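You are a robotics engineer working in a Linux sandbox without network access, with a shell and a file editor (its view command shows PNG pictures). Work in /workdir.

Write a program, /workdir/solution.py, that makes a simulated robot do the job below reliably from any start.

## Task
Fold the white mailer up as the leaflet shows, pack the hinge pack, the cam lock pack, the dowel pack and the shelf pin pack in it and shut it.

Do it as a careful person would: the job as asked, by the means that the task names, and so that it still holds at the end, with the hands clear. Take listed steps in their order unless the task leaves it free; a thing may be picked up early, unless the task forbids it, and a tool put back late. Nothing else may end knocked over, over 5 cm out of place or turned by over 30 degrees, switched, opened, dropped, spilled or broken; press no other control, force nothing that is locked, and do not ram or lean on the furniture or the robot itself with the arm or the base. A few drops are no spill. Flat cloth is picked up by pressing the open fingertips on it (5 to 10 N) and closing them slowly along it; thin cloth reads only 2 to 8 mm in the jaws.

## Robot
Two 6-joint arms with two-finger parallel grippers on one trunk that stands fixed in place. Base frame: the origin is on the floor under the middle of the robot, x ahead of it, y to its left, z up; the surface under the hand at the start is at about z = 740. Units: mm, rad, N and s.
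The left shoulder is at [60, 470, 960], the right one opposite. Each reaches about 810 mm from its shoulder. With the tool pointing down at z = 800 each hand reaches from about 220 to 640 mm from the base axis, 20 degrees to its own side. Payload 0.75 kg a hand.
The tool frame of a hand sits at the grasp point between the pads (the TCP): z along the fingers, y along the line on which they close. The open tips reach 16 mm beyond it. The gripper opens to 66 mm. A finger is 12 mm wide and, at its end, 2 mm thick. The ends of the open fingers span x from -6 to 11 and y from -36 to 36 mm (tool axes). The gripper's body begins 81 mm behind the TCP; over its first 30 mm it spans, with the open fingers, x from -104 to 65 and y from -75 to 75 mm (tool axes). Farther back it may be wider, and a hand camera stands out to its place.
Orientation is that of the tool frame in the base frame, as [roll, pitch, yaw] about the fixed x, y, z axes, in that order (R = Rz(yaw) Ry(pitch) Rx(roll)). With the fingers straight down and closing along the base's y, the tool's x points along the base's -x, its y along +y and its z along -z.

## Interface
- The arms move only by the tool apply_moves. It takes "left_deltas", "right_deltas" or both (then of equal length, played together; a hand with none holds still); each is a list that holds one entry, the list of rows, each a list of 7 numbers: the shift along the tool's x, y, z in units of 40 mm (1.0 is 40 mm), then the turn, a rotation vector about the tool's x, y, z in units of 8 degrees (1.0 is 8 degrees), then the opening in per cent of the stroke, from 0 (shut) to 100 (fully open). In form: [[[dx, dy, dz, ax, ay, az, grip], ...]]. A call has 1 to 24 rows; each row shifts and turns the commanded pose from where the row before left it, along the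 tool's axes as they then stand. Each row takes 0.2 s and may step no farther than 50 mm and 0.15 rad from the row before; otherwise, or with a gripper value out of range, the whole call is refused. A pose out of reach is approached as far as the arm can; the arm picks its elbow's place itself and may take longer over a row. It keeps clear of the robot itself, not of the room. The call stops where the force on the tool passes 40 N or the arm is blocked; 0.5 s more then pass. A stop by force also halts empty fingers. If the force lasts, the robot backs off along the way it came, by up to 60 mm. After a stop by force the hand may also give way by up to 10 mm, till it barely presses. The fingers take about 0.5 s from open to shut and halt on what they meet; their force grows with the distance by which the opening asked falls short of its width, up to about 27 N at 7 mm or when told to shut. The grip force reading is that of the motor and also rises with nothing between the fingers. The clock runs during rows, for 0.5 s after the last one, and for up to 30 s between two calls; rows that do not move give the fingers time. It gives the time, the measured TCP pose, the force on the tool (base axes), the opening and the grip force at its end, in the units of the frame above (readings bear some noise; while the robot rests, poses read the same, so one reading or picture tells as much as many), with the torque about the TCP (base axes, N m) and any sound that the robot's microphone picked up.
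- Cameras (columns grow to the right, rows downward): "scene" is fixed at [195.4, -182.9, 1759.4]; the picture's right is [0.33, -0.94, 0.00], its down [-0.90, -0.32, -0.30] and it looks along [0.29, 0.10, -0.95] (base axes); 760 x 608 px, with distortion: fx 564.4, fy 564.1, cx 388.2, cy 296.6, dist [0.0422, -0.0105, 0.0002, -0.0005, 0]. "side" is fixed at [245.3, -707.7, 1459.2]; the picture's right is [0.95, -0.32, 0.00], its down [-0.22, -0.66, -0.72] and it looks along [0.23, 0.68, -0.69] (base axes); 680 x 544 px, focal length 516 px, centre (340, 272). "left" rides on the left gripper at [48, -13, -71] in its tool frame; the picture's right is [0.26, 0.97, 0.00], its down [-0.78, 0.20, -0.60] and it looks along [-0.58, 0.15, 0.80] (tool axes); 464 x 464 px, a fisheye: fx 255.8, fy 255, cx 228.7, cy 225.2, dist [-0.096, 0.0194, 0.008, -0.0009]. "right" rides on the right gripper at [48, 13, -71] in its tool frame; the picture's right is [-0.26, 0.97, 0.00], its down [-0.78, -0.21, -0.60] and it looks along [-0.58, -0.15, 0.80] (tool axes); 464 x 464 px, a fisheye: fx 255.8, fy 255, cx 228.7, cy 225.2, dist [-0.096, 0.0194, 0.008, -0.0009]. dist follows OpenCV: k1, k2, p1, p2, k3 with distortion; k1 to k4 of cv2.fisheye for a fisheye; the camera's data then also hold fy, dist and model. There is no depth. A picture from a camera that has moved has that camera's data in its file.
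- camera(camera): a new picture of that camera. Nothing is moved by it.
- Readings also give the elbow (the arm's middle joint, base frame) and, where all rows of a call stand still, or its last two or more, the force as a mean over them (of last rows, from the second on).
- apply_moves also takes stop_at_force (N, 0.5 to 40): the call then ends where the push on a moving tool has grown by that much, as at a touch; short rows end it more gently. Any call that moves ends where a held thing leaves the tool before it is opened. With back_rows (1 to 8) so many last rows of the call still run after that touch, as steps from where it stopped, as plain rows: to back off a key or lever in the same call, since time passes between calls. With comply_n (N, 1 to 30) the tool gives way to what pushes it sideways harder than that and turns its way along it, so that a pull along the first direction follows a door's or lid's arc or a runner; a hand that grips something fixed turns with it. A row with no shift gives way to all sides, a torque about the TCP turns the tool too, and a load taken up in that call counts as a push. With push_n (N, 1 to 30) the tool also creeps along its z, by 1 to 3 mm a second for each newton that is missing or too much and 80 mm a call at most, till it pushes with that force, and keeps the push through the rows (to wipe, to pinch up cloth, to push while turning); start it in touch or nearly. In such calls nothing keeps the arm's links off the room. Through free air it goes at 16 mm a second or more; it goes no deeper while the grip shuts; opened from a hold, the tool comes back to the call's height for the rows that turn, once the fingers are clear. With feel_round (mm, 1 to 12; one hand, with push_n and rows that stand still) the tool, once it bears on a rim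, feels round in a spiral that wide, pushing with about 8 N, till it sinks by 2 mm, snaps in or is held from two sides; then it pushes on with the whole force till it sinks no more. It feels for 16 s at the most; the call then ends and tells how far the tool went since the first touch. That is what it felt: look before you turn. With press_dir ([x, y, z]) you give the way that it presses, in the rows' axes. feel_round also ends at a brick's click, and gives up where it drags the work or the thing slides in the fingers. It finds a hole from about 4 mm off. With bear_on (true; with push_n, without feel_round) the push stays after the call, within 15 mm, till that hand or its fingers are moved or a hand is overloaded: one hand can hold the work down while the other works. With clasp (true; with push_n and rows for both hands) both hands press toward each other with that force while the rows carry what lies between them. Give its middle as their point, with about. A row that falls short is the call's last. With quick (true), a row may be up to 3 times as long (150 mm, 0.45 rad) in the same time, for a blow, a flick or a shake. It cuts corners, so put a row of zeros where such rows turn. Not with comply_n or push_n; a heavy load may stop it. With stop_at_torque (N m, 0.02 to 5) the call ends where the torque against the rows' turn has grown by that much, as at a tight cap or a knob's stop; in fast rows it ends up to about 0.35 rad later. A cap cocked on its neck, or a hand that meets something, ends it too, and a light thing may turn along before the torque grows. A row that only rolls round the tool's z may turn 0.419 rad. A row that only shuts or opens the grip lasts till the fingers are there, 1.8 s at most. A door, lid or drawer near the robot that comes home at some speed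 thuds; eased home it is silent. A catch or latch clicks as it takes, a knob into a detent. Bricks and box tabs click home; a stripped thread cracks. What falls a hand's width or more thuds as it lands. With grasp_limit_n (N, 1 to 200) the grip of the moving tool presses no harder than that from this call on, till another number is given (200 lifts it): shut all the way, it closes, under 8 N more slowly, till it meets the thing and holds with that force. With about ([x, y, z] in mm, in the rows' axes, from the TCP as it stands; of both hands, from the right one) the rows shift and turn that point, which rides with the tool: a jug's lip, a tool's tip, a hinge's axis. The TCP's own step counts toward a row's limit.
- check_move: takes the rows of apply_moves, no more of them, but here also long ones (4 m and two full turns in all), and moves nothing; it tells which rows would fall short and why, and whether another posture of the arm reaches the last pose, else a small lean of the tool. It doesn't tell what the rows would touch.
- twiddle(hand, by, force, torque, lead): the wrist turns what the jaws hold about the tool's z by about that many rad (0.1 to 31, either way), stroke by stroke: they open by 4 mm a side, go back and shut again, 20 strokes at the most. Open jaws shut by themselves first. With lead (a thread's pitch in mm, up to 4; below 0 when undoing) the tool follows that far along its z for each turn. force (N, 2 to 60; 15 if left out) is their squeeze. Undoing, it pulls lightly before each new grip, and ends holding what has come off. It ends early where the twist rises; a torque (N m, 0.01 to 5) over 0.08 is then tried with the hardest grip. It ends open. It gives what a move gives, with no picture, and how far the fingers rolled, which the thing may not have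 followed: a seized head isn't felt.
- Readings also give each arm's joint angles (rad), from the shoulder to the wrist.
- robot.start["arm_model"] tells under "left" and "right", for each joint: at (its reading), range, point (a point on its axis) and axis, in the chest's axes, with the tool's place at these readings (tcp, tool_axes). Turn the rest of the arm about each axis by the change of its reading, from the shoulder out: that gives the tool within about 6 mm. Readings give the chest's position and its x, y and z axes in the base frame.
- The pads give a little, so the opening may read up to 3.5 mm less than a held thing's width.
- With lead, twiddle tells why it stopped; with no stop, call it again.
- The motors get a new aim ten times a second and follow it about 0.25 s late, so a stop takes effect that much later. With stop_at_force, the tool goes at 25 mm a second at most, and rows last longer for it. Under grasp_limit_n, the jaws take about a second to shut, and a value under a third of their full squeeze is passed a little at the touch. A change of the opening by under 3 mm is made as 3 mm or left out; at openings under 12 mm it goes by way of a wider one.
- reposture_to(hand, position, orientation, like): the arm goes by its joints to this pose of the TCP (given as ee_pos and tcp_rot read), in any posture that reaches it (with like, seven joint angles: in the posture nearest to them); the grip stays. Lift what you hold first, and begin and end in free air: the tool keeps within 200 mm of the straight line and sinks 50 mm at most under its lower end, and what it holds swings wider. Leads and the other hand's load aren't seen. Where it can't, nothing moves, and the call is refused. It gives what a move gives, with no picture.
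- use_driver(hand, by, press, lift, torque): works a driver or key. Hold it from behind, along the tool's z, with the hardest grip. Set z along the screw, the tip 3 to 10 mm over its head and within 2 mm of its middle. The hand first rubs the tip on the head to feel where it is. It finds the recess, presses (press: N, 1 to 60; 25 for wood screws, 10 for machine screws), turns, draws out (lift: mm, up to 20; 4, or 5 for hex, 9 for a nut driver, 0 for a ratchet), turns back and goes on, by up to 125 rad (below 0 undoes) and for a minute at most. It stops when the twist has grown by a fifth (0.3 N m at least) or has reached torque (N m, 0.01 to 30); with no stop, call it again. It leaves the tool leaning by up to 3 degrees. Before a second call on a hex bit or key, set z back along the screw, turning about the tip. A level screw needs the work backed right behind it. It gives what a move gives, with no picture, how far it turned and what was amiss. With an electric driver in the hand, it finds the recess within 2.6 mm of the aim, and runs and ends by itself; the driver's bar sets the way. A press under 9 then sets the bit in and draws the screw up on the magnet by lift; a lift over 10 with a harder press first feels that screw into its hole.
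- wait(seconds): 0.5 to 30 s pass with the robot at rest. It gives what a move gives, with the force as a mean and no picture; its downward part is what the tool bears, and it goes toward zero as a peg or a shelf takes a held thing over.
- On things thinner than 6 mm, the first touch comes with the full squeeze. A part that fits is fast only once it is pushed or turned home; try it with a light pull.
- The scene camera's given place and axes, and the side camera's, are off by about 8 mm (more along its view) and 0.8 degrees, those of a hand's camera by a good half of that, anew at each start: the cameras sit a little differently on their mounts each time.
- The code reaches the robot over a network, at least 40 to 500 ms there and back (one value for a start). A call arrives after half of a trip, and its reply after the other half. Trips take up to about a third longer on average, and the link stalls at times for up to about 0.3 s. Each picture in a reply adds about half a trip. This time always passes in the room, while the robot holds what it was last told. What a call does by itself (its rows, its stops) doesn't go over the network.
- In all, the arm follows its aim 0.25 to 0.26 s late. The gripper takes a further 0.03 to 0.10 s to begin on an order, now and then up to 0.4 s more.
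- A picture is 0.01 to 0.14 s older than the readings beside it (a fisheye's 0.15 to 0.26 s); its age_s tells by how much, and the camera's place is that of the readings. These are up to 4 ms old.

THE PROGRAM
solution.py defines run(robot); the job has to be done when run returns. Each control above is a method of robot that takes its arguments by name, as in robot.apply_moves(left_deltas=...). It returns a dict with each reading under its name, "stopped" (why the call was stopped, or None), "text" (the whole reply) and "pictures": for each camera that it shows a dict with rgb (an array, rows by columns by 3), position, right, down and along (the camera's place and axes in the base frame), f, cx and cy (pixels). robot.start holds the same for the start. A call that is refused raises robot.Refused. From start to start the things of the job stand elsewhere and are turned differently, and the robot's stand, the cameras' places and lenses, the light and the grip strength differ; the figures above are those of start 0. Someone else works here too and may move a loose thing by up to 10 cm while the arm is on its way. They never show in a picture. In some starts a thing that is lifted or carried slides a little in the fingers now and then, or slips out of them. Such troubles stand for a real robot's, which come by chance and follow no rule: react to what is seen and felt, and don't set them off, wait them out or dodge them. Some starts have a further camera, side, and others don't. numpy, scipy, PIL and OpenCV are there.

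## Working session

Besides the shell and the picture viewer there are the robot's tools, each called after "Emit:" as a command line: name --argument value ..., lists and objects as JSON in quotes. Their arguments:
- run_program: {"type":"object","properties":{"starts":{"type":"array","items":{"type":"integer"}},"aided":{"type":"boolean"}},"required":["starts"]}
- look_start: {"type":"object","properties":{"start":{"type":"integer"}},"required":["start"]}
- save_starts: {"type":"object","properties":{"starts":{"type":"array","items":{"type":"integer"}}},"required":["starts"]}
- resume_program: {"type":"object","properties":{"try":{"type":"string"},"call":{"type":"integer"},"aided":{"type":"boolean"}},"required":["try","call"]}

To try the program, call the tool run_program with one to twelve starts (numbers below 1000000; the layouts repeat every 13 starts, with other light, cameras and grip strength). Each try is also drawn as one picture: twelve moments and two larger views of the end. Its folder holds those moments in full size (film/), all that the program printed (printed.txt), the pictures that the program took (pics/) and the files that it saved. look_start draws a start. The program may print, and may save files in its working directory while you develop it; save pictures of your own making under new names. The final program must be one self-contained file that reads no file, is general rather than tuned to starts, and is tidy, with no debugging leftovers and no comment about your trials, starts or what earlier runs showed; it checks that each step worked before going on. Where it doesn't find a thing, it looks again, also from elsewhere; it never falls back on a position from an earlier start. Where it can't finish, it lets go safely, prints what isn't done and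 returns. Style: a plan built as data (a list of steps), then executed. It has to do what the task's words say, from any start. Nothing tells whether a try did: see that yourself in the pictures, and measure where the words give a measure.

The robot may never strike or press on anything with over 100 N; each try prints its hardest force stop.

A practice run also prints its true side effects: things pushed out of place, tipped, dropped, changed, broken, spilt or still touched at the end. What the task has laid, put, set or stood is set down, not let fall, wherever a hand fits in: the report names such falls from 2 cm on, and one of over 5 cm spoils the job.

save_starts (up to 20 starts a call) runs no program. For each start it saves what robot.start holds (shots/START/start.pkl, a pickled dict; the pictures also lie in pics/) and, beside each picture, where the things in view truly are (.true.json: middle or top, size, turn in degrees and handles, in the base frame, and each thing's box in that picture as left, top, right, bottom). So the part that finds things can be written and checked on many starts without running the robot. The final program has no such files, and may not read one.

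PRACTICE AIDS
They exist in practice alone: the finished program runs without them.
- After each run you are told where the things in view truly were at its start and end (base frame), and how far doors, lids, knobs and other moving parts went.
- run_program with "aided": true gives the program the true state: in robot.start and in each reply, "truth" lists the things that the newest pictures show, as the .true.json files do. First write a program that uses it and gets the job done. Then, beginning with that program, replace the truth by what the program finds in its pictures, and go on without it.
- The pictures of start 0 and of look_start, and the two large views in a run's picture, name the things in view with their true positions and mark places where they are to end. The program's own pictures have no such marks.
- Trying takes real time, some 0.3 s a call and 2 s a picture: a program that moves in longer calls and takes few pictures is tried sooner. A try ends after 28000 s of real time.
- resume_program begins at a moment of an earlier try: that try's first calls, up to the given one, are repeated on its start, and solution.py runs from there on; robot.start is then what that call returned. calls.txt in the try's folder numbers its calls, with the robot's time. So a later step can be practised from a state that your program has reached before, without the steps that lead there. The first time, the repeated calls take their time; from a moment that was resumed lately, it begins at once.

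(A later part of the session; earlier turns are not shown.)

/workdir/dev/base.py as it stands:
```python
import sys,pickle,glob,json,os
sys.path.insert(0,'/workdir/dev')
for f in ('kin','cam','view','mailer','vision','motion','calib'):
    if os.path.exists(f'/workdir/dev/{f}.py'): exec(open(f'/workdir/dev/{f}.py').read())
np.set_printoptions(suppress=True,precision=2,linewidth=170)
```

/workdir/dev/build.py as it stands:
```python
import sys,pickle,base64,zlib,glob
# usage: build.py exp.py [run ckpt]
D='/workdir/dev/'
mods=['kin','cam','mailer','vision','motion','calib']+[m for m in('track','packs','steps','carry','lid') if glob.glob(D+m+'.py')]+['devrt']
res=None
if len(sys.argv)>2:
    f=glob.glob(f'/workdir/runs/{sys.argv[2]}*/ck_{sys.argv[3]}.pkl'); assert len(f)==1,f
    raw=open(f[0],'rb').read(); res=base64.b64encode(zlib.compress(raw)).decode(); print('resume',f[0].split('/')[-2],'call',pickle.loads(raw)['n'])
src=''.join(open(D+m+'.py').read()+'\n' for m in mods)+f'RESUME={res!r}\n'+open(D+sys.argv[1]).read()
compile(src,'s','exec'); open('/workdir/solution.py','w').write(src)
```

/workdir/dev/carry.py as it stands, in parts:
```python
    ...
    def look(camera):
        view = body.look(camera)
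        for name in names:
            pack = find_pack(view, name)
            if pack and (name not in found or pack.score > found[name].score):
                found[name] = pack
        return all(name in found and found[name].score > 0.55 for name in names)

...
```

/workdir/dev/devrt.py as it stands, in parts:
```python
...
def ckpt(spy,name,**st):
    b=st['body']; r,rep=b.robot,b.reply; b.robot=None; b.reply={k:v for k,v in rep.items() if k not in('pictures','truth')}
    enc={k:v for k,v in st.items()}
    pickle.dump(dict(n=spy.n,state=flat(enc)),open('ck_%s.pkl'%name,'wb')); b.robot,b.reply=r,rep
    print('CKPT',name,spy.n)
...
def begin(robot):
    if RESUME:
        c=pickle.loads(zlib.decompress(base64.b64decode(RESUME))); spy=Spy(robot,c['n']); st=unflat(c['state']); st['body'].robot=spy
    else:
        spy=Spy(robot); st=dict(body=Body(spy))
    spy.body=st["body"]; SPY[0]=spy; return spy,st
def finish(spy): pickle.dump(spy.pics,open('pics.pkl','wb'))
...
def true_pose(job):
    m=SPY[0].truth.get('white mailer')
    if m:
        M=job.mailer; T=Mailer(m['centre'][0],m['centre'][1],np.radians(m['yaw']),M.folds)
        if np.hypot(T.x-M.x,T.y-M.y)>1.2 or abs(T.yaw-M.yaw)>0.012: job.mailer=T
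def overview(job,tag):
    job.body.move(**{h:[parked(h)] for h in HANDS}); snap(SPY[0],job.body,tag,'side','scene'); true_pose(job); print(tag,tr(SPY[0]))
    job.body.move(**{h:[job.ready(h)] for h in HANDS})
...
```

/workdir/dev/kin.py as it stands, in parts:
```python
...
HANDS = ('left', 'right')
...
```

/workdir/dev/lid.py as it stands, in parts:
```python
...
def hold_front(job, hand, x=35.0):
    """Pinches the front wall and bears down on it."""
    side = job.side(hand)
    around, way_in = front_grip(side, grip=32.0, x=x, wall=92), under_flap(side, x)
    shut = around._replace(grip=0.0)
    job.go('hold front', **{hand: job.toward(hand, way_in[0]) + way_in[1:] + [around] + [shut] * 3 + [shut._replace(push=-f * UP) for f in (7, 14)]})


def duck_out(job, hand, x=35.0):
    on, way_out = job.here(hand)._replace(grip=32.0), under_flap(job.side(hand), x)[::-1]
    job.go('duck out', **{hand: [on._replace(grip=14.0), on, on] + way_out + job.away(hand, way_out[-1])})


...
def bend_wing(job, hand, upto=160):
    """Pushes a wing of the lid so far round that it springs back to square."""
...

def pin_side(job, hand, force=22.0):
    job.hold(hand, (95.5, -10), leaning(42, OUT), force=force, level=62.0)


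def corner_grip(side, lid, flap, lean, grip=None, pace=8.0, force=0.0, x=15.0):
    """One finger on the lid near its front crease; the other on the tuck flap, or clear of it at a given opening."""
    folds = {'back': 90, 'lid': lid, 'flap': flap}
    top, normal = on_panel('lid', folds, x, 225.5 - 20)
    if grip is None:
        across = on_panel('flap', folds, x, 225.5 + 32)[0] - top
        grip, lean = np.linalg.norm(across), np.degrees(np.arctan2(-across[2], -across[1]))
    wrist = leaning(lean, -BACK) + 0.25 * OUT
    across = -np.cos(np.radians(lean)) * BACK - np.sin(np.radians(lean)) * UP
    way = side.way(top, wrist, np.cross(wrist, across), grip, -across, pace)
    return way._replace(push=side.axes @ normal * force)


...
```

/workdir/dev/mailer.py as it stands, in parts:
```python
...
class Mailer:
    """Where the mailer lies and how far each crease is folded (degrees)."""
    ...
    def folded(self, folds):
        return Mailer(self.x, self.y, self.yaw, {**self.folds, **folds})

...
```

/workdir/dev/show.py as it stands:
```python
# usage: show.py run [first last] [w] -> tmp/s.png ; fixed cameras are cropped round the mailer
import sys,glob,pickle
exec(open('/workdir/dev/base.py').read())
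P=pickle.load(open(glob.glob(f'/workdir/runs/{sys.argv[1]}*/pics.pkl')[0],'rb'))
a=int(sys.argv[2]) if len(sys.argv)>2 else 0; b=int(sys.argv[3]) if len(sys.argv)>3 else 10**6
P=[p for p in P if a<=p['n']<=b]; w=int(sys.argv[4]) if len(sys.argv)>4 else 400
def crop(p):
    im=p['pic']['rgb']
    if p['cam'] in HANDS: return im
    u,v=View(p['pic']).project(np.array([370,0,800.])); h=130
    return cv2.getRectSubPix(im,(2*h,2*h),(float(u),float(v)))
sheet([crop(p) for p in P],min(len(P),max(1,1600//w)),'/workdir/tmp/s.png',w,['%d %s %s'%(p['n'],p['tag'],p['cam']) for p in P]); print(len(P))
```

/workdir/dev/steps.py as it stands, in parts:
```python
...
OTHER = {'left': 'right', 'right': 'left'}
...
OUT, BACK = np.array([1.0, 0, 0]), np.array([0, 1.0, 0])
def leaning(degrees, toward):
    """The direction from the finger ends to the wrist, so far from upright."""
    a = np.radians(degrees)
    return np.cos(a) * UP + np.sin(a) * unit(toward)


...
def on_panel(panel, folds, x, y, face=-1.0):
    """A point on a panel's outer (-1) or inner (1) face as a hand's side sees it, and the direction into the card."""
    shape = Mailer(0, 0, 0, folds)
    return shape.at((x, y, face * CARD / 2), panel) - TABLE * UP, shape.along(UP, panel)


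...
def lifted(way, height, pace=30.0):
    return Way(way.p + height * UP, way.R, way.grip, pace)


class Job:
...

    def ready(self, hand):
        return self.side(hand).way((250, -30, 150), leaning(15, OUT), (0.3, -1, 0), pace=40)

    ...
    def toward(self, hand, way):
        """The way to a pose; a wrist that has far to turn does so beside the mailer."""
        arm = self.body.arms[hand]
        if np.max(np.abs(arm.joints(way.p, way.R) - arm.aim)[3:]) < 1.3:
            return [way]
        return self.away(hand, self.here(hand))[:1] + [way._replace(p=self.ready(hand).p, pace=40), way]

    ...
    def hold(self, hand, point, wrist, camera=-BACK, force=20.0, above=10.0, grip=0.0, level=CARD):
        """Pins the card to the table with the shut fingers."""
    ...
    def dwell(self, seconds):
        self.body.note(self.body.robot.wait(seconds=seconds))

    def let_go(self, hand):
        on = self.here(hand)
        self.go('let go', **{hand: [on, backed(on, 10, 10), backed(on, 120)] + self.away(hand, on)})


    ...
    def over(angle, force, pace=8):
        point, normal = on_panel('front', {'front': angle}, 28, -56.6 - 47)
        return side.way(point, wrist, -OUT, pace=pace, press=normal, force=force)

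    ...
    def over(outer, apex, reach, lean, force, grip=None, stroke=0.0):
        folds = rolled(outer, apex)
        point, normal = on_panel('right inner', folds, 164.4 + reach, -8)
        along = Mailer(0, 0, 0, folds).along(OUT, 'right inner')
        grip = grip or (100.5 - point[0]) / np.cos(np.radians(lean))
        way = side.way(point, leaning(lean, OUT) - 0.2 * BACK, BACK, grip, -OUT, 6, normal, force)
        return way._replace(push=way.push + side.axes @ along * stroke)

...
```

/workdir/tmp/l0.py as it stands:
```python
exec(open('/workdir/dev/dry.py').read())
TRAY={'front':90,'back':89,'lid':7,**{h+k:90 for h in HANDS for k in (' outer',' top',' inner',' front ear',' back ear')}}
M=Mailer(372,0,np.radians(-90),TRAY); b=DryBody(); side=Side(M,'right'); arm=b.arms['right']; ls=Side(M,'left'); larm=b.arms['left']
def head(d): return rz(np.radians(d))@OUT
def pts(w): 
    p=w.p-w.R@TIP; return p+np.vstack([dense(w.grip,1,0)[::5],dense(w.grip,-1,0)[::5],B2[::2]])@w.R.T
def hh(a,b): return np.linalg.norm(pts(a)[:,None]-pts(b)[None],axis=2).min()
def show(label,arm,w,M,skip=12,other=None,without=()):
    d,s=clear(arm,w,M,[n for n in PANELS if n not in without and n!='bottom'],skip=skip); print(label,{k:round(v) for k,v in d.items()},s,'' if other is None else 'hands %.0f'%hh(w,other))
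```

View /workdir/tmp/s.png

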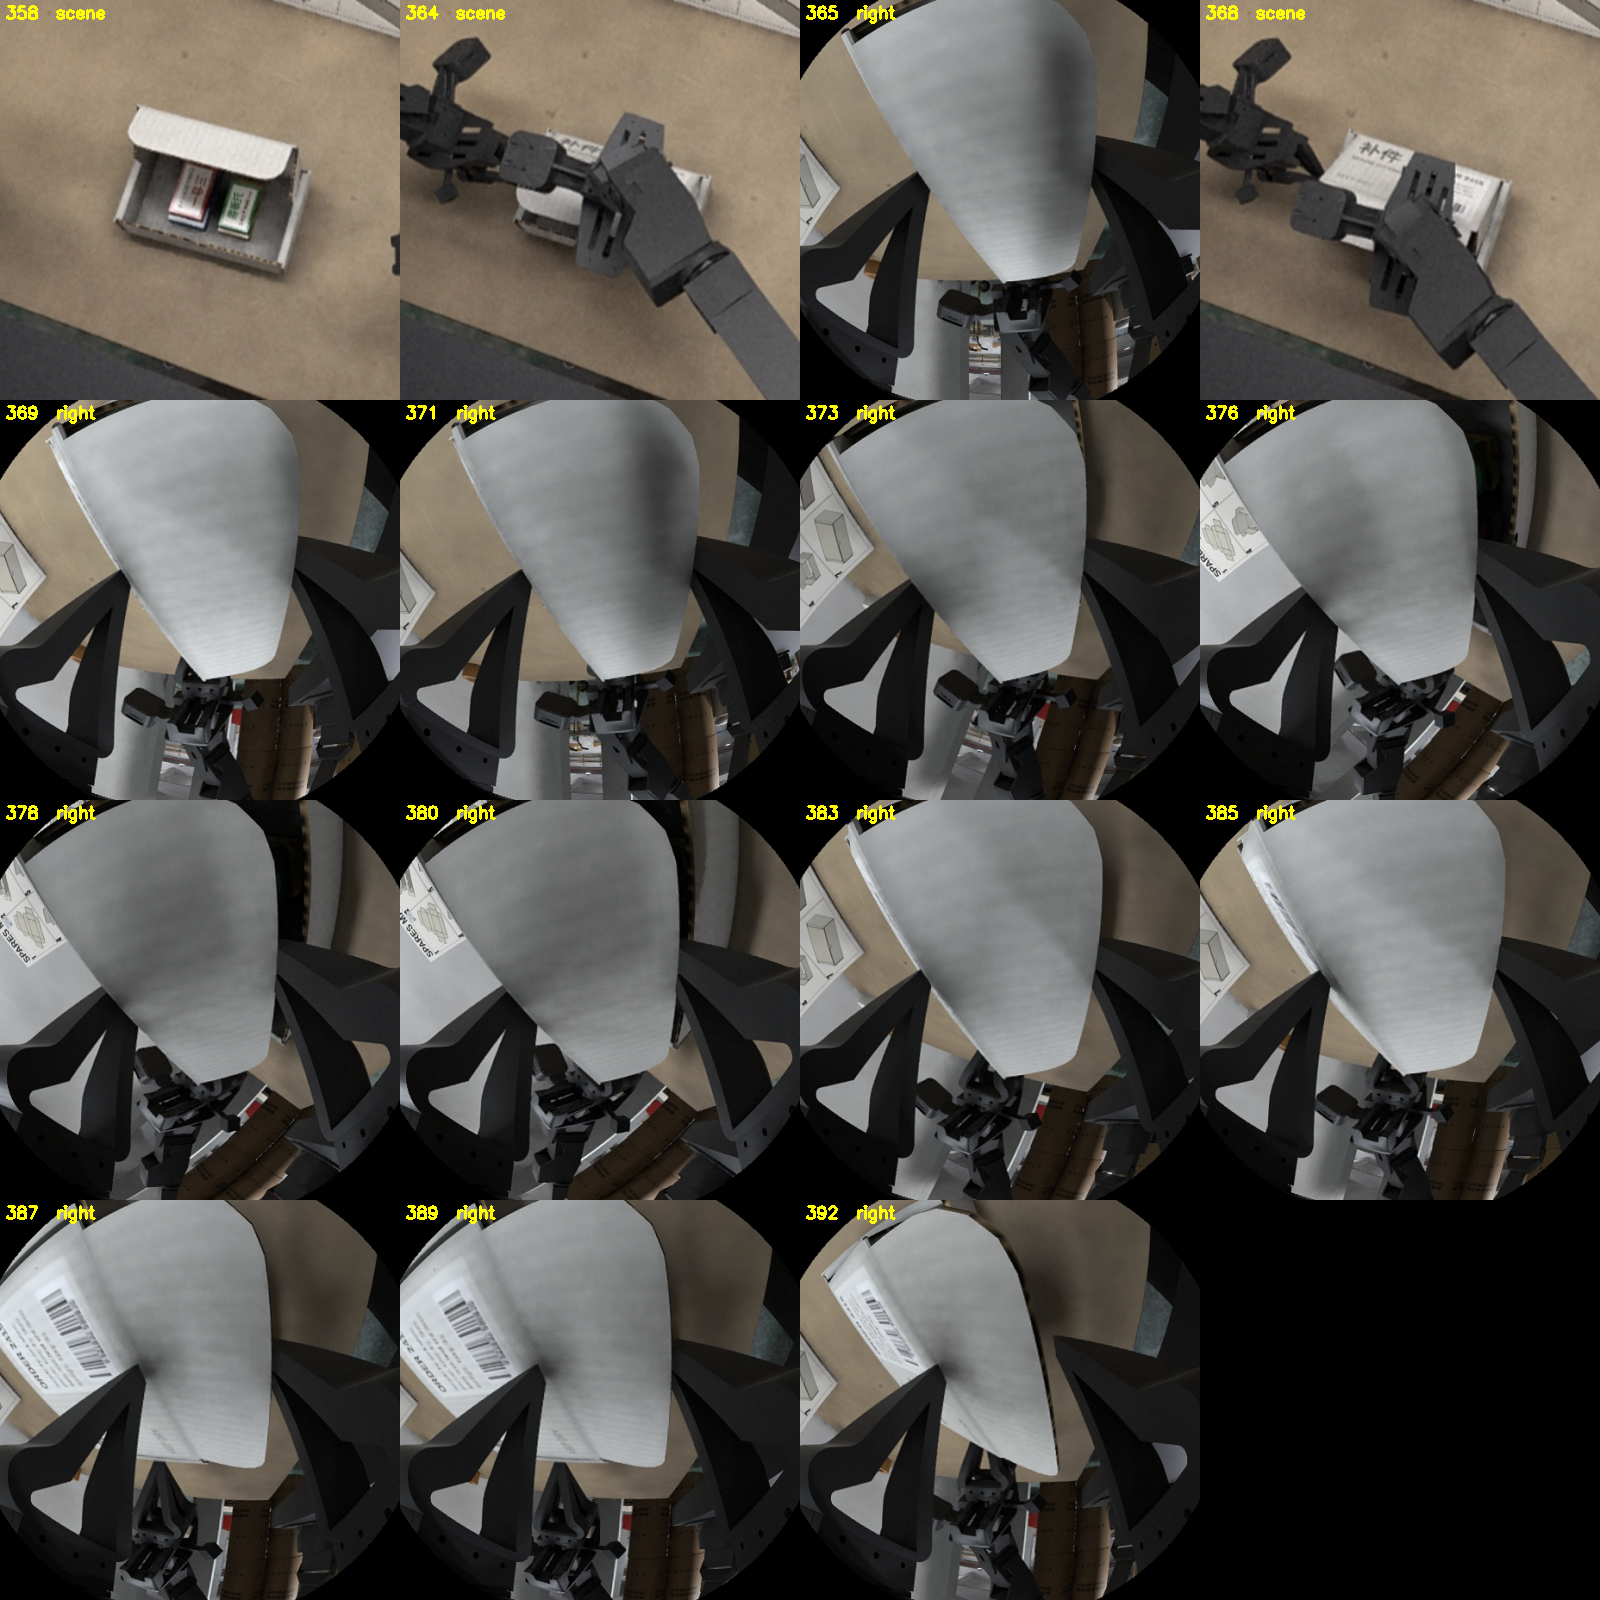

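View /workdir/tmp/leaf.png

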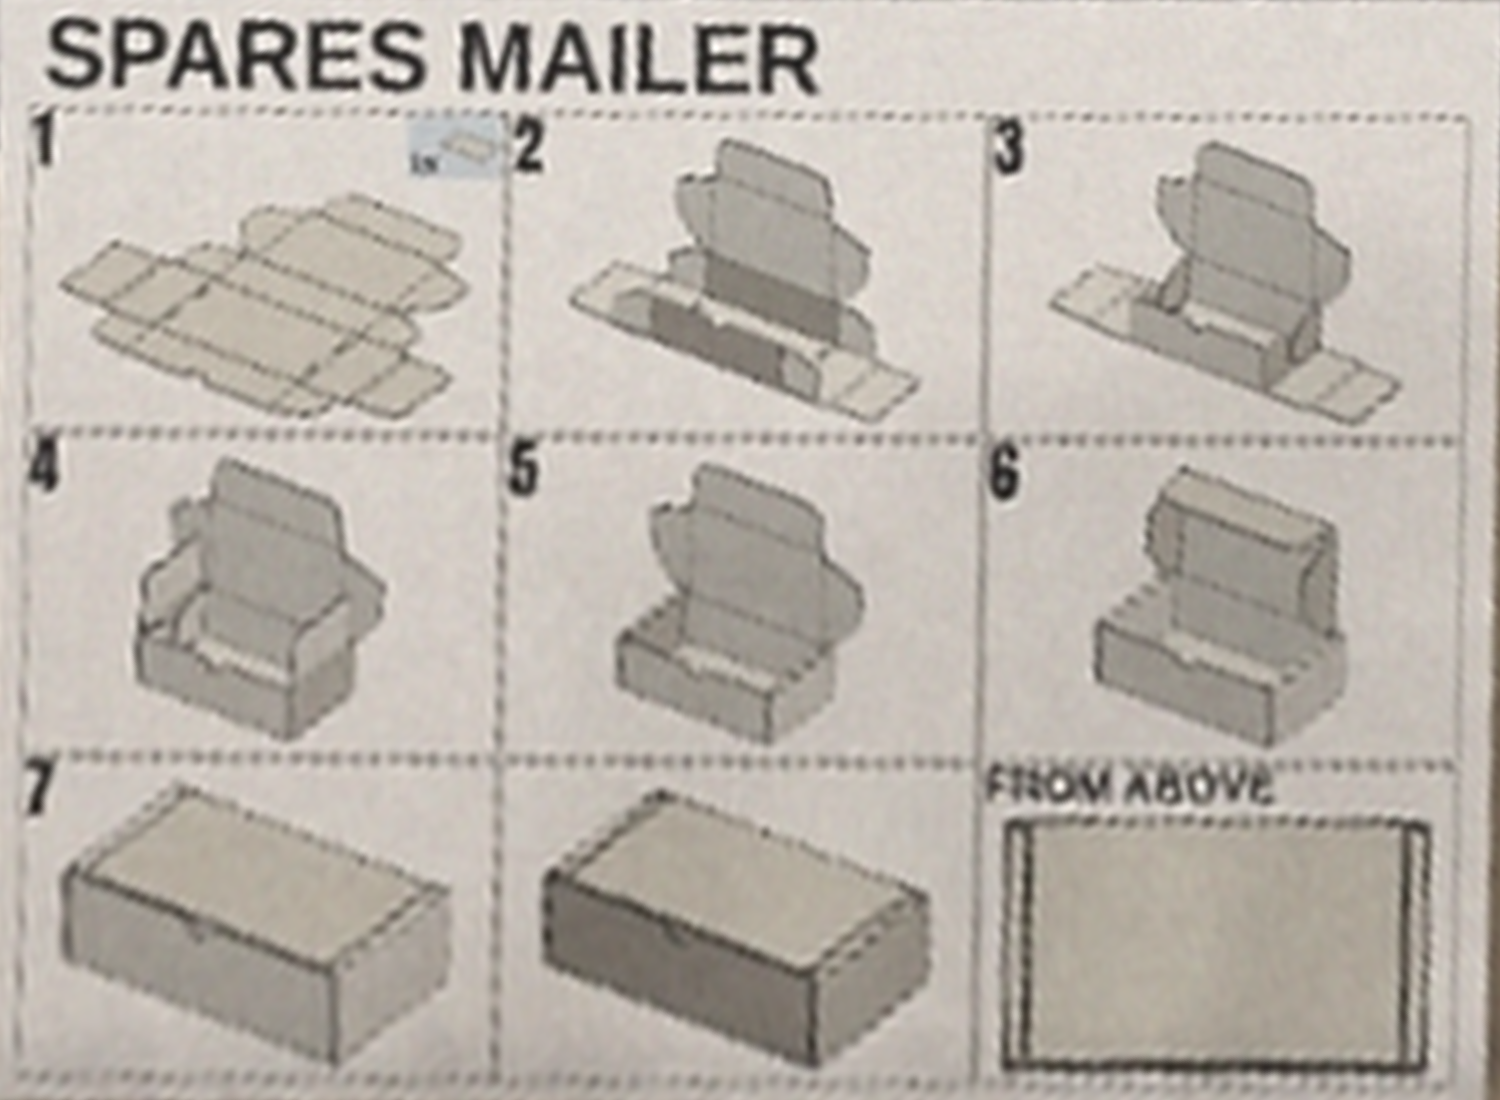

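```bash
cd /workdir/dev; python3 - <<'E'
s=open('lid.py').read()
i=s.index('def corner_grip')
s=s[:i]+'''def corner_grip(side, lid, flap, push, pace=7.0, x=12.0):
    """One finger on the face of the tuck flap, the other over the lid or on it."""
    folds = {'back': 90, 'lid': lid, 'flap': flap}
    point = on_panel('flap', folds, x, 225.5 + 31)[0]
    across = point - on_panel('lid', folds, x, 225.5 - 27)[0]
    lean = np.degrees(np.arctan2(-across[2], -across[1]))
    grip = np.linalg.norm(across) + np.interp(lean, (-15, 10), (4, -2))
    return jaws_across(side, point, -BACK, max(lean, -6), grip, push, pace)


def jaws_across(side, point, finger, lean, grip, push, pace):
    """The jaws open from front to back, leaning to the front, with one finger's end at the point."""
    wrist = leaning(lean, -BACK) + 0.25 * OUT
    way = side.way(point, wrist, np.cross(wrist, leaning(90 + lean, -BACK)), grip, finger, pace)
    return way._replace(push=side.axes @ (0.0, *push))


def on_lid(side, lid, lean, grip, force, pace=6.0, x=12.0):
    point, normal = on_panel('lid', {'back': 90, 'lid': lid}, x, 225.5 - 27)
    return jaws_across(side, point, BACK, lean, grip, force * normal[1:], pace)


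def shut_lid(job, hand):
    side, lid, flap = job.side(hand), job.mailer.folds['lid'], job.mailer.folds['flap']
    first = corner_grip(side, lid, flap, (0, 0))
    job.go('over', **{hand: job.toward(hand, lifted(first, 50, 40)) + [lifted(first, 10, 15)]})
    for angle, flap, push in ((12, 72, (0, -3)), (22, 80, (0, -5)), (32, 90, (1, -6)), (42, 100, (2, -6)), (50, 112, (3, -5)), (57, 121, (3, -5)), (63, 119, (3, -5)), (69, 112, (3, -5))):
        job.go('tuck', **{hand: [corner_grip(side, angle, flap, push)]})
        if angle in (22, 42, 57, 69): look(job, hand)
    for angle, lean, grip, force in ((71, 34, 42, 5), (75, 22, 50, 5), (82, 12, 52, 6), (90, 8, 52, 8), (90, 8, 52, 14)):
        job.go('down', **{hand: [on_lid(side, angle, lean, grip, force)]})
        if angle in (75, 90): look(job, hand)
    job.dwell(5)
    off = on_lid(side, 90, 8, 52, 0)
    job.go('off', **{hand: [off, lifted(off, 60, 6)]})
    look(job, hand)
    job.go('away', **{hand: [lifted(off, 90), job.ready(hand)]})
'''
open('lid.py','w').write(s)
E
cat > exp31.py <<'E'
def run(robot):
    spy,st=begin(robot); b=st['body']; job=Job(b,st['M'])
    try:
        job.mailer=job.mailer.folded({'lid':5,'flap':60})
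        shut_lid(job,'right')
        overview(job,'shut'); ckpt(spy,'shut',body=b,M=job.mailer)
    finally: finish(spy)
E
cat > ../tmp/l4.py <<'E'
exec(open('/workdir/tmp/l0.py').read())
Job.dwell=lambda *a:0
M=Mailer(378,2,np.radians(-86),{**TRAY,'flap':60,'lid':5,'left wing':90,'right wing':90}); job=Job(b,M)
job.go('r',**{h:[job.ready(h)] for h in HANDS})
_go=Job.go
def go(s,tag='',squeeze=None,**w):
    s.mailer=M.folded({'lid':90,'flap':90}) if tag!='over' else M
    _go(s,tag,squeeze,**w); a=s.body.arms['right']; print('      ',a.aim.round(2),round(a.grip))
Job.go=go
shut_lid(job,'right')
E
python3 ../tmp/l4.py
```

```text
r            l+r rows   7 room 0.87(j4) step 0.11 table 212 plat 112 hands 390 body - fingers -
   UNREACHABLE right [426.  -7. 971.] [ 0.82  1.01  0.2   0.26  1.84 -0.73]
over         r rows  14 room 0.16(j2) step 0.50 table 218 plat 132 hands 147 body - fingers 7 flap
       [ 0.82  0.91  0.51  0.25  1.62 -0.79] 56
tuck         r rows   7 room 0.33(j1) step 0.05 table 225 plat 165 hands 136 body - fingers -
       [ 0.84  0.81  0.79  0.25  1.46 -0.81] 53
tuck         r rows   5 room 0.43(j1) step 0.04 table 210 plat 150 hands 129 body - fingers -
       [ 0.86  0.74  0.96  0.25  1.35 -0.81] 50
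tuck         r rows   4 room 0.49(j1) step 0.03 table 191 plat 131 hands 127 body - fingers -
       [ 0.88  0.71  1.08  0.26  1.25 -0.81] 46
tuck         r rows  12 room 0.53(j1) step 0.03 table 176 plat  99 hands 127 body - fingers -
       [ 0.97  0.58  1.36  0.08  0.94 -0.73] 38
tuck         r rows  14 room 0.64(j1) step 0.03 table 152 plat  71 hands 128 body - fingers -
       [ 1.07  0.52  1.57 -0.28  0.66 -0.44] 33
tuck         r rows  20 room 0.54(j4) step 0.03 table 127 plat  48 hands 135 body - fingers -
       [ 1.15  0.51  1.7  -0.79  0.54  0.05] 29
tuck         r rows  10 room 0.53(j4) step 0.03 table 109 plat  35 hands 148 body - fingers -
       [ 1.19  0.53  1.75 -1.04  0.53  0.3 ] 30
tuck         r rows   5 room 0.53(j4) step 0.03 table  96 plat  25 hands 156 body - fingers 4 lid
       [ 1.21  0.55  1.77 -1.16  0.54  0.42] 33
down         r rows  13 room 0.51(j4) step 0.02 table  97 plat  26 hands 158 body - fingers 1 lid
       [ 1.18  0.54  1.74 -0.88  0.51  0.17] 42
down         r rows  23 room 0.51(j4) step 0.02 table 107 plat  33 hands 152 body - fingers 4 front
       [ 1.11  0.54  1.66 -0.37  0.56 -0.29] 50
down         r rows  15 room 0.57(j4) step 0.02 table 118 plat  43 hands 148 body - fingers 10 lid
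       [ 1.06  0.58  1.58 -0.06  0.67 -0.57] 52
down         r rows   5 room 0.61(j1) step 0.02 table 112 plat  52 hands 147 body - fingers 0 lid
       [ 1.03  0.61  1.54  0.04  0.71 -0.65] 52
down         r rows   1 room 0.61(j1) step 0.00 table 112 plat  56 hands 148 body - fingers 0 lid
       [ 1.03  0.61  1.54  0.04  0.71 -0.65] 52
off          r rows  11 room 0.61(j1) step 0.02 table 112 plat  56 hands 132 body - fingers 0 lid
       [ 1.03  0.51  1.49  0.04  0.86 -0.64] 52
away         r rows  11 room 0.75(j1) step 0.08 table 202 plat  92 hands 130 body - fingers -
       [ 0.49  0.12  1.98  0.29  0.95 -0.03] 0
```

```bash
cd /workdir/dev; python3 - <<'E'
s=open('lid.py').read()
s=s.replace("""    job.go('over', **{hand: job.toward(hand, lifted(first, 50, 40)) + [lifted(first, 10, 15)]})""","""    over = lifted(first, 24, 30)
    job.go('over', **{hand: job.toward(hand, over._replace(p=over.p + side.axes @ (140, -20, 0))) + [over, lifted(first, 8, 10)]})""").replace("max(lean, -6)","max(lean, 0)")
open('lid.py','w').write(s)
E
python3 ../tmp/l4.py | head -8; python3 build.py exp31.py 058 wings
```

```text
r            l+r rows   7 room 0.87(j4) step 0.11 table 212 plat 112 hands 390 body - fingers -
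over         r rows  20 room 0.42(j1) step 0.24 table 215 plat 129 hands 142 body - fingers 5 flap
       [ 0.84  0.79  0.74  0.18  1.45 -0.81] 56
tuck         r rows   5 room 0.45(j1) step 0.04 table 231 plat 160 hands 133 body - fingers -
       [ 0.87  0.72  0.93  0.18  1.32 -0.8 ] 53
tuck         r rows   4 room 0.51(j1) step 0.04 table 216 plat 145 hands 128 body - fingers -
       [ 0.89  0.67  1.07  0.18  1.22 -0.79] 50
tuck         r rows   4 room 0.56(j1) step 0.03 table 197 plat 126 hands 127 body - fingers -
resume 058_start0 call 358
```

Emit:
resume_program --try "058_start0" --call 358 --aided true

```text
start 0: the program ran to its end; ended at 1348 s after 30 calls; force stops 0; side effects: none; picture: runs/059_start0/film.png
truly, at the start (base frame, mm): white mailer middle [339.0, -84.0, 741.0], turned -121.0 degrees; hinge pack middle [683.0, 164.0, 751.0], turned 13.0 degrees; white mailer inside top [342.0, -86.0, 743.0], turned -121.0 degrees; cam lock pack middle [479.0, 331.0, 749.0], turned 121.0 degrees; dowel pack middle [385.0, -405.0, 749.0], turned -13.0 degrees; shelf pin pack middle [567.0, -364.0, 748.0], turned 8.0 degrees; white mailer left front ear middle [329.0, 62.0, 741.0], turned to -0.0 degrees (shut 90.0, open 0.0); white mailer left outer wall middle [406.0, 25.0, 741.0], turned to -0.0 degrees (shut 90.0, open 0.0); white mailer left wall top middle [423.0, 53.0, 741.0], turned to 0.0 degrees (shut 90.0, open 0.0); white mailer left inner wall middle [440.0, 81.0, 741.0], turned to 0.0 degrees (shut 90.0, open 0.0); white mailer front wall middle [266.0, -39.0, 741.0], turned to 0.0 degrees (shut 90.0, open 0.0); white mailer right back ear middle [348.0, -231.0, 741.0], turned to 0.0 degrees (shut 90.0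, open 0.0); white mailer left back ear middle [474.0, -26.0, 741.0], turned to 0.0 degrees (shut 90.0, open 0.0); white mailer right outer wall middle [272.0, -193.0, 741.0], turned to -0.0 degrees (shut 90.0, open 0.0); white mailer right lid wing middle [428.0, -266.0, 741.0], turned to 0.0 degrees (shut 90.0, open 0.0); white mailer back wall middle [412.0, -129.0, 741.0], turned to -0.0 degrees (shut 90.0, open 0.0)
truly, at the end (base frame, mm): white mailer middle [422.0, 15.0, 741.0], turned -81.0 degrees; hinge pack middle [417.0, 41.0, 754.0], turned 9.0 degrees; white mailer inside top [426.0, 15.0, 743.0], turned -81.0 degrees; cam lock pack middle [417.0, 41.0, 774.0], turned -171.0 degrees; dowel pack middle [425.0, -16.0, 752.0], turned -171.0 degrees; shelf pin pack middle [422.0, -17.0, 769.0], turned 9.0 degrees; white mailer right lid wing middle [433.0, -72.0, 817.0], turned to 87.9 degrees (shut 90.0, open 0.0); white mailer right wall top middle [437.0, -79.0, 800.0], turned to 93.8 degrees (shut 90.0, open 0.0); white mailer left wall top middle [407.0, 109.0, 801.0], turned to 89.9 degrees (shut 90.0, open 0.0); white mailer left lid wing middle [407.0, 97.0, 817.0], turned to 99.1 degrees (shut 90.0, open 0.0); white mailer right outer wall middle [437.0, -83.0, 771.0], turned to 89.6 degrees (shut 90.0, open 0.0); white mailer left outer wall middle [407.0, 112.0, 771.0], turned to 89.5 degrees (shut 90.0, open 0.0); white mailer right inner wall middle [436.0, -76.0, 771.0], turned to 85.5 degrees (shut 90.0, open 0.0); white mailer left inner wall middle [408.0, 105.0, 772.0], turned to 89.4 degrees (shut 90.0, open 0.0); white mailer right back ear middle [467.0, -75.0, 769.0], turned to 89.5 degrees (shut 90.0, open 0.0); white mailer tuck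 flap middle [368.0, 6.0, 854.0], turned to 66.7 degrees (shut 90.0, open 0.0)
truly, parts that move: white mailer left front ear turns from 90 (shut) to 0 (open) degrees: -0 at the start, -0 to -0 on the way, -0 at the end; white mailer left outer wall turns from 90 (shut) to 0 (open) degrees: -0 at the start, -0 to 89.5 on the way, 89.5 at the end; white mailer left wall top turns from 90 (shut) to 0 (open) degrees: 0 at the start, 0 to 90 on the way, 89.9 at the end; white mailer left inner wall turns from 90 (shut) to 0 (open) degrees: 0 at the start, 0 to 89.4 on the way, 89.4 at the end; white mailer front wall turns from 90 (shut) to 0 (open) degrees: 0 at the start, 0 to 91 on the way, 90.6 at the end; white mailer right back ear turns from 90 (shut) to 0 (open) degrees: 0 at the start, 0 to 89.5 on the way, 89.5 at the end; white mailer left back ear turns from 90 (shut) to 0 (open) degrees: 0 at the start, 0 to 0 on the way, 0 at the end; white mailer right outer wall turns from 90 (shut) to 0 (open) degrees: -0 at the start, -0 to 89.6 on the way, 89.6 at the end
 t0 bw=91 fw=91 llw=99 lwt=90 lid=22 riw=90 rlw=84 row=90 rwt=90 tf=95
363 tuck | r [ 15.   -3.3 129. ] e[ 3.   2.6 -9.3] F[-6.8  6.3  3.3] o46  M[378.0, 2.0, 742.0] -86.0 t0 bw=91 fw=91 llw=99 lwt=90 lid=28 riw=90 rlw=84 row=90 rwt=90 tf=106
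364 tuck | r [ 15.5  -5.5 124.4] e[ 3.5 12.8  3.9] F[-4.3  5.4  8.5] o38  M[377.0, 2.0, 741.0] -86.0 t0 bw=91 fw=91 llw=99 lwt=90 lid=32 riw=86 rlw=84 row=90 rwt=95 tf=116
   [366] ['stopped in row 6 (right hand): the held thing left the tool; the commanded pose is now the measured one']
366 tuck | r [ 18.5 -15.4 107.1] e[0. 0. 0.] F[ 1.6 -1.7  1.4] o34  M[388.0, 2.0, 741.0] -84.0 t0 bw=91 fw=91 llw=99 lid=53 rfe=90 riw=86 rlw=88 row=90 rwt=94 tf=103
368 tuck | r [ 20.3 -23.2  82. ] e[  8.3   3.  -15.3] F[-5.8  0.7  0.2] o29  M[400.0, 4.0, 741.0] -82.0 t0 bw=91 fw=91 llw=99 lid=72 rfe=90 riw=86 rlw=88 row=90 rwt=94 tf=83
370 tuck | r [ 21.3 -23.6  81.5] e[ 9.3  6.6 -6.9] F[-1.1 -0.   3. ] o29  M[401.0, 4.0, 741.0] -82.0 t0 fw=91 llw=99 lwt=90 lid=72 rfe=90 riw=86 rlw=88 row=90 rwt=94 tf=81
371 tuck | r [ 21.9 -26.6  72.6] e[ 9.9  8.  -6.7] F[-1.   1.5  2.7] o33  M[401.0, 4.0, 741.0] -82.0 t0 bw=91 fw=91 llw=99 lid=76 rfe=90 riw=86 rlw=89 row=90 rwt=94 tf=75
373 down | r [ 18.  -46.2  60. ] e[  6.   -7.2 -16.7] F[ 0.7  0.3 -1.4] o42  M[402.0, 5.0, 741.0] -82.0 t0 fw=91 llw=99 lwt=90 lid=83 rfe=90 riw=86 rlw=89 row=90 rwt=94 tf=66
374 down | r [ 16.1 -60.1  56.9] e[  4.1 -13.5 -16.7] F[ 2.  -2.2  0.1] o50  M[405.0, 6.0, 741.0] -82.0 t0 fw=91 llw=99 lwt=90 lid=78 rfe=90 riw=86 rlw=89 row=90 rwt=94 tf=66
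376 down | r [ 15.9 -63.3  53.7] e[  3.9 -12.3 -13.9] F[ 4.  -4.1  1.8] o53  M[407.0, 6.0, 741.0] -81.0 t0 fw=91 llw=99 lwt=90 lid=79 rfe=90 riw=86 rlw=89 row=90 rwt=94 tf=68
377 down | r [ 19.3 -62.3  41.8] e[  7.3 -10.  -16. ] F[ 3.5 -4.4  1.6] o53  M[408.0, 6.0, 741.0] -81.0 t0 fw=91 liw=89 llw=99 lid=82 rfe=90 riw=86 rlw=89 row=90 rwt=94 tf=74
379 down | r [ 20.8 -64.   36.5] e[  8.8 -11.7 -21.4] F[ 0.7 -1.2  2.9] o53  M[409.0, 6.0, 741.0] -81.0 t0 fw=91 liw=89 llw=99 lid=82 rfe=90 riw=86 rlw=89 row=90 rwt=94 tf=75
382 off | r [ 13.2 -52.8 112.5] e[ 1.2 -0.4 -5.4] F[-0.1  0.3 -3.1] o53  M[422.0, 15.0, 741.0] -81.0 t0 fw=91 llw=99 lwt=90 lid=52 rfe=90 riw=86 rlw=88 row=90 rwt=94 tf=67
384 away | r [250.5 -29.6 147.3] e[ 0.5  0.4 -2.7] F[-3.3  4.7 -0.9] o0  M[422.0, 15.0, 741.0] -81.0 t0 liw=89 llw=99 low=90 lwt=90 rbe=90 rfe=90 riw=86 rlw=88 row=90 rwt=94
shut M[422.0, 15.0, 741.0] -81.0 t0 llw=99 lwt=90
CKPT shut 388
```

```bash
cd /workdir; head -5 runs/059_start0/printed.txt | cut -c1-300; python3 dev/show.py 059 355 392 400
```

```text
359 over | r [ 10.6  46.5 203.5] e[-1.4 -0.9 11.2] F[-2.8  2.9  2.6] o56  M[378.0, 2.0, 741.0] -86.0 t0 bw=89 llw=99 low=90 lwt=90 lid=5 rbe=90 riw=90 rlw=84 rwt=90 tf=60
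360 tuck | r [ 12.2  27.9 163.5] e[ 0.2 -1.4 -9. ] F[-6.3  6.7  2.8] o53  M[378.0, 2.0, 741.0] -86.0 t0 bw=90 fw=91 llw=99 lwt=90 lid=12 rbe=90 riw=90 rlw=84 rwt=90 tf=89
361 tuck | r [ 13.    7.1 145.6] e[  1.   -2.8 -11.6] F[-7.2  4.7  3.3] o50  M[378.0, 2.0, 741.0] -86.0 t0 bw=91 fw=91 llw=99 lwt=90 lid=22 riw=90 rlw=84 row=90 rwt=90 tf=95
363 tuck | r [ 15.   -3.3 129. ] e[ 3.   2.6 -9.3] F[-6.8  6.3  3.3] o46  M[378.0, 2.0, 742.0] -86.0 t0 bw=91 fw=91 llw=99 lwt=90 lid=28 riw=90 rlw=84 row=90 rwt=90 tf=106
364 tuck | r [ 15.5  -5.5 124.4] e[ 3.5 12.8  3.9] F[-4.3  5.4  8.5] o38  M[377.0, 2.0, 741.0] -86.0 t0 bw=91 fw=91 llw=99 lwt=90 lid=32 riw=86 rlw=84 row=90 rwt=95 tf=116
10
```

View /workdir/runs/059_start0/film.png

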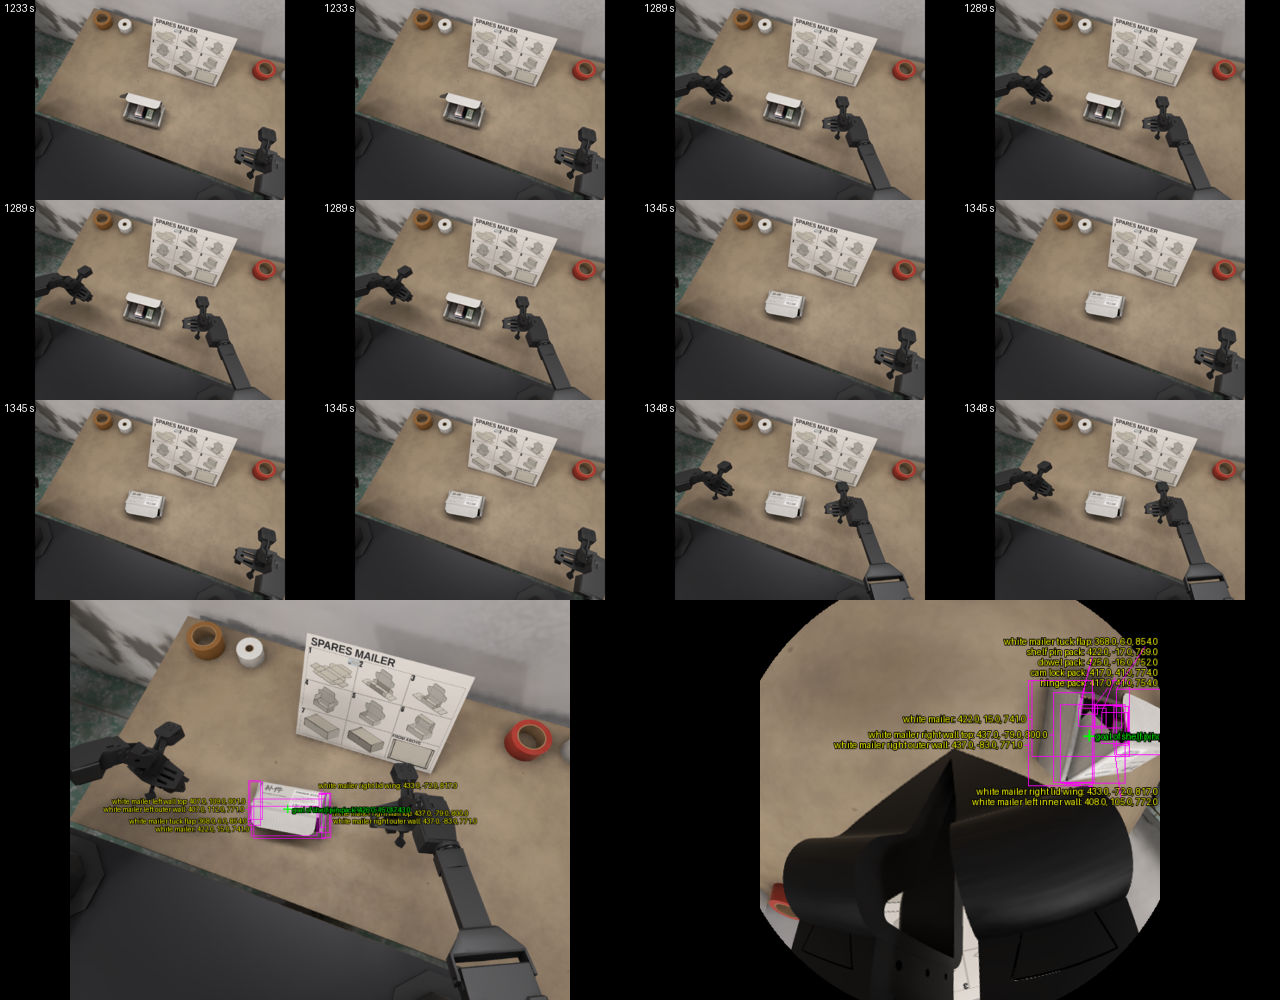

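```bash
cd /workdir/dev; python3 - <<'E'
s=open('lid.py').read()
i=s.index('def pin_side')
s=s[:i]+'''def pin_side(job, hand, force=26.0):
    job.hold(hand, (94, 8), leaning(45, OUT), force=force, level=62.0)


def jaws_across(side, point, finger, lean, grip, push=(0.0, 0.0), pace=7.0):
    """The jaws open from front to back, leaning to the front, with one finger's end at the point."""
    wrist = leaning(lean, -BACK) + 0.3 * OUT
    way = side.way(point, wrist, np.cross(wrist, leaning(90 + lean, -BACK)), grip, finger, pace)
    return way._replace(push=side.axes @ (0.0, *push))


def shut_lid(job, hand, x=-35.0):
    """One finger draws the lid down by its tuck flap and steers that in; the other then presses the lid home."""
    side = job.side(hand)

    def on_flap(lid, flap, push=(0.0, 0.0)):
        lean = lid - np.degrees(np.arccos((31 * np.sin(np.radians(flap)) + 7) / 46))
        return jaws_across(side, on_panel('flap', {'back': 90, 'lid': lid, 'flap': flap}, x, 225.5 + 31)[0], -BACK, max(lean, 0), 46.0, push)

    def on_lid(lid, lean, grip, force):
        point, normal = on_panel('lid', {'back': 90, 'lid': lid}, x, 225.5 - 34)
        return jaws_across(side, point, BACK, lean, grip, force * normal[1:])

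    pin_side(job, OTHER[hand])
    first = on_flap(job.mailer.folds['lid'], job.mailer.folds['flap'])
    over = lifted(first, 24, 30)
    job.go('over', **{hand: job.toward(hand, over._replace(p=over.p + side.axes @ (190, -20, 0))) + [over, lifted(first, 8, 10), lifted(first, 8)]})
    job.follow('tuck', hand, [on_flap(*pose) for pose in (
        (10, 68), (18, 78, (0, -1)), (27, 87, (0, -2)), (36, 96, (1, -2)), (44, 106, (2, -2)), (50, 115, (3, -2)), (54, 120, (3, -2)),
        (58, 120, (3, -2)), (62, 118, (3, -2)), (66, 114, (3, -2)), (70, 110, (3, -2)))])
    look(job, hand)
    for way in (on_lid(72, 30, 50, 4), on_lid(76, 20, 58, 4), on_lid(83, 12, 62, 5), on_lid(90, 8, 62, 6), on_lid(90, 8, 62, 12)):
        job.go('down', **{hand: [way]})
    look(job, hand)
    job.dwell(5)
    off = on_lid(90, 8, 62, 0)
    job.go('off', **{hand: [off, lifted(off, 60, 6)]})
    look(job, hand)
    job.go('away', **{hand: [lifted(off, 90), job.ready(hand)]})
    job.let_go(OTHER[hand])
'''
open('lid.py','w').write(s)
s=open('steps.py').read()
s=s.replace('''    def ready(self, hand):''','''    def follow(self, tag, hand, ways):
        """Goes from way point to way point against an unknown load, making up for what the arm gives."""
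        arm = self.body.arms[hand]
        trim = arm.trim
        for way in ways:
            self.go(tag, **{hand: [way]})
            arm.trim = np.clip(arm.trim + 0.7 * (arm.aim - arm.reading), -0.04, 0.04)
        arm.trim = trim

    def ready(self, hand):''')
open('steps.py','w').write(s)
E
cat > exp31.py <<'E'
def run(robot):
    spy,st=begin(robot); b=st['body']; job=Job(b,st['M'])
    try:
        job.mailer=job.mailer.folded({'lid':5,'flap':60})
        hold_front(job,'left'); bend_wing(job,'right',155); job.go('away',right=[job.ready('right')]); duck_out(job,'left'); look(job,'scene'); true_pose(job); ckpt(spy,'wings',body=b,M=job.mailer)
        shut_lid(job,'right')
        overview(job,'shut'); ckpt(spy,'shut',body=b,M=job.mailer)
    finally: finish(spy)
E
python3 ../tmp/l4.py | grep -v '^      '; python3 build.py exp31.py 058 wings
```

```text
r            l+r rows   7 room 0.87(j4) step 0.11 table 212 plat 112 hands 390 body - fingers -
hold         l rows  15 room 0.59(j4) step 0.16 table  78 plat 109 hands 311 body - fingers 1 left top
over         r rows  35 room 0.47(j1) step 0.24 table  40 plat   1 hands  63 body - fingers 0 front
tuck         r rows  71 room 0.31(j1) step 0.03 table  42 plat   8 hands  10 body - fingers 0 front
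tuck         r rows   5 room 0.35(j1) step 0.04 table 218 plat 148 hands  67 body - fingers -
tuck         r rows   4 room 0.41(j1) step 0.04 table 202 plat 132 hands  67 body - fingers -
tuck         r rows   4 room 0.45(j1) step 0.03 table 184 plat 113 hands  54 body - fingers -
tuck         r rows   7 room 0.48(j1) step 0.02 table 167 plat  97 hands  41 body - fingers -
tuck         r rows   3 room 0.52(j1) step 0.03 table 155 plat  90 hands  31 body - fingers -
tuck         r rows   2 room 0.53(j1) step 0.02 table 147 plat  85 hands  27 body - fingers -
tuck         r rows   4 room 0.53(j1) step 0.02 table 139 plat  77 hands  25 body - fingers -
tuck         r rows   6 room 0.55(j1) step 0.02 table 131 plat  66 hands  25 body - fingers -
tuck         r rows   9 room 0.57(j1) step 0.02 table 121 plat  52 hands  31 body - fingers 10 lid
tuck         r rows  10 room 0.54(j4) step 0.03 table 111 plat  41 hands  43 body - fingers 3 lid
down         r rows   2 room 0.53(j4) step 0.02 table 106 plat  35 hands  58 body - fingers 1 flap
down         r rows  15 room 0.54(j4) step 0.03 table 107 plat  35 hands  47 body - fingers 6 front
down         r rows   9 room 0.54(j1) step 0.03 table 112 plat  45 hands  34 body - fingers 8 lid
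down         r rows   4 room 0.51(j1) step 0.02 table 108 plat  51 hands  26 body - fingers 0 lid
down         r rows   1 room 0.51(j1) step 0.00 table 108 plat  55 hands  26 body - fingers 0 lid
off          r rows  11 room 0.51(j1) step 0.02 table 108 plat  55 hands  26 body - fingers 0 lid
away         r rows  12 room 0.62(j1) step 0.11 table 183 plat  82 hands  63 body - fingers -
let go       l rows  16 room 0.59(j4) step 0.16 table  78 plat  84 hands 313 body - fingers 1 left top
resume 058_start0 call 358
```

```bash
cd /workdir/dev; sed -i "s/if tag!='over' else M/if tag not in('over','hold') else M/" ../tmp/l4.py; sed -i 's/def shut_lid(job, hand, x=-35.0)/def shut_lid(job, hand, x=-28.0)/; s/job.hold(hand, (94, 8), leaning(45, OUT)/job.hold(hand, (94, 10), leaning(48, OUT)/' lid.py; python3 ../tmp/l4.py | grep -v '^      ' | cut -c1-110; python3 build.py exp31.py 058 wings
```

```text
r            l+r rows   7 room 0.87(j4) step 0.11 table 212 plat 112 hands 390 body - fingers -
hold         l rows  16 room 0.62(j4) step 0.15 table  71 plat 109 hands 317 body - fingers 1 left top
over         r rows  25 room 0.21(j1) step 0.45 table 215 plat 128 hands  82 body - fingers 4 flap
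tuck         r rows   6 room 0.30(j1) step 0.05 table 231 plat 162 hands  81 body - fingers -
tuck         r rows   4 room 0.39(j1) step 0.05 table 218 plat 148 hands  81 body - fingers -
tuck         r rows   4 room 0.44(j1) step 0.03 table 202 plat 132 hands  76 body - fingers -
tuck         r rows   4 room 0.48(j1) step 0.03 table 184 plat 113 hands  61 body - fingers -
tuck         r rows   7 room 0.50(j1) step 0.02 table 167 plat  98 hands  50 body - fingers -
tuck         r rows   3 room 0.54(j1) step 0.03 table 155 plat  90 hands  42 body - fingers -
tuck         r rows   2 room 0.55(j1) step 0.02 table 147 plat  86 hands  38 body - fingers -
tuck         r rows   4 room 0.55(j1) step 0.02 table 139 plat  78 hands  35 body - fingers -
tuck         r rows   6 room 0.57(j1) step 0.02 table 131 plat  67 hands  35 body - fingers -
tuck         r rows   9 room 0.57(j4) step 0.02 table 121 plat  52 hands  39 body - fingers 10 lid
tuck         r rows  10 room 0.52(j4) step 0.03 table 111 plat  41 hands  49 body - fingers 3 lid
down         r rows   2 room 0.52(j4) step 0.02 table 106 plat  36 hands  62 body - fingers 1 flap
down         r rows  15 room 0.52(j4) step 0.03 table 107 plat  36 hands  50 body - fingers 6 front
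down         r rows   9 room 0.56(j1) step 0.03 table 112 plat  45 hands  38 body - fingers 8 lid
down         r rows   4 room 0.53(j1) step 0.02 table 108 plat  52 hands  30 body - fingers 0 lid
down         r rows   1 room 0.53(j1) step 0.00 table 108 plat  55 hands  30 body - fingers 0 lid
off          r rows  11 room 0.53(j1) step 0.02 table 108 plat  55 hands  30 body - fingers 0 lid
away         r rows  11 room 0.66(j1) step 0.10 table 198 plat  88 hands  81 body - fingers -
let go       l rows  16 room 0.62(j4) step 0.15 table  71 plat  83 hands 319 body - fingers 1 left top
resume 058_start0 call 358
```

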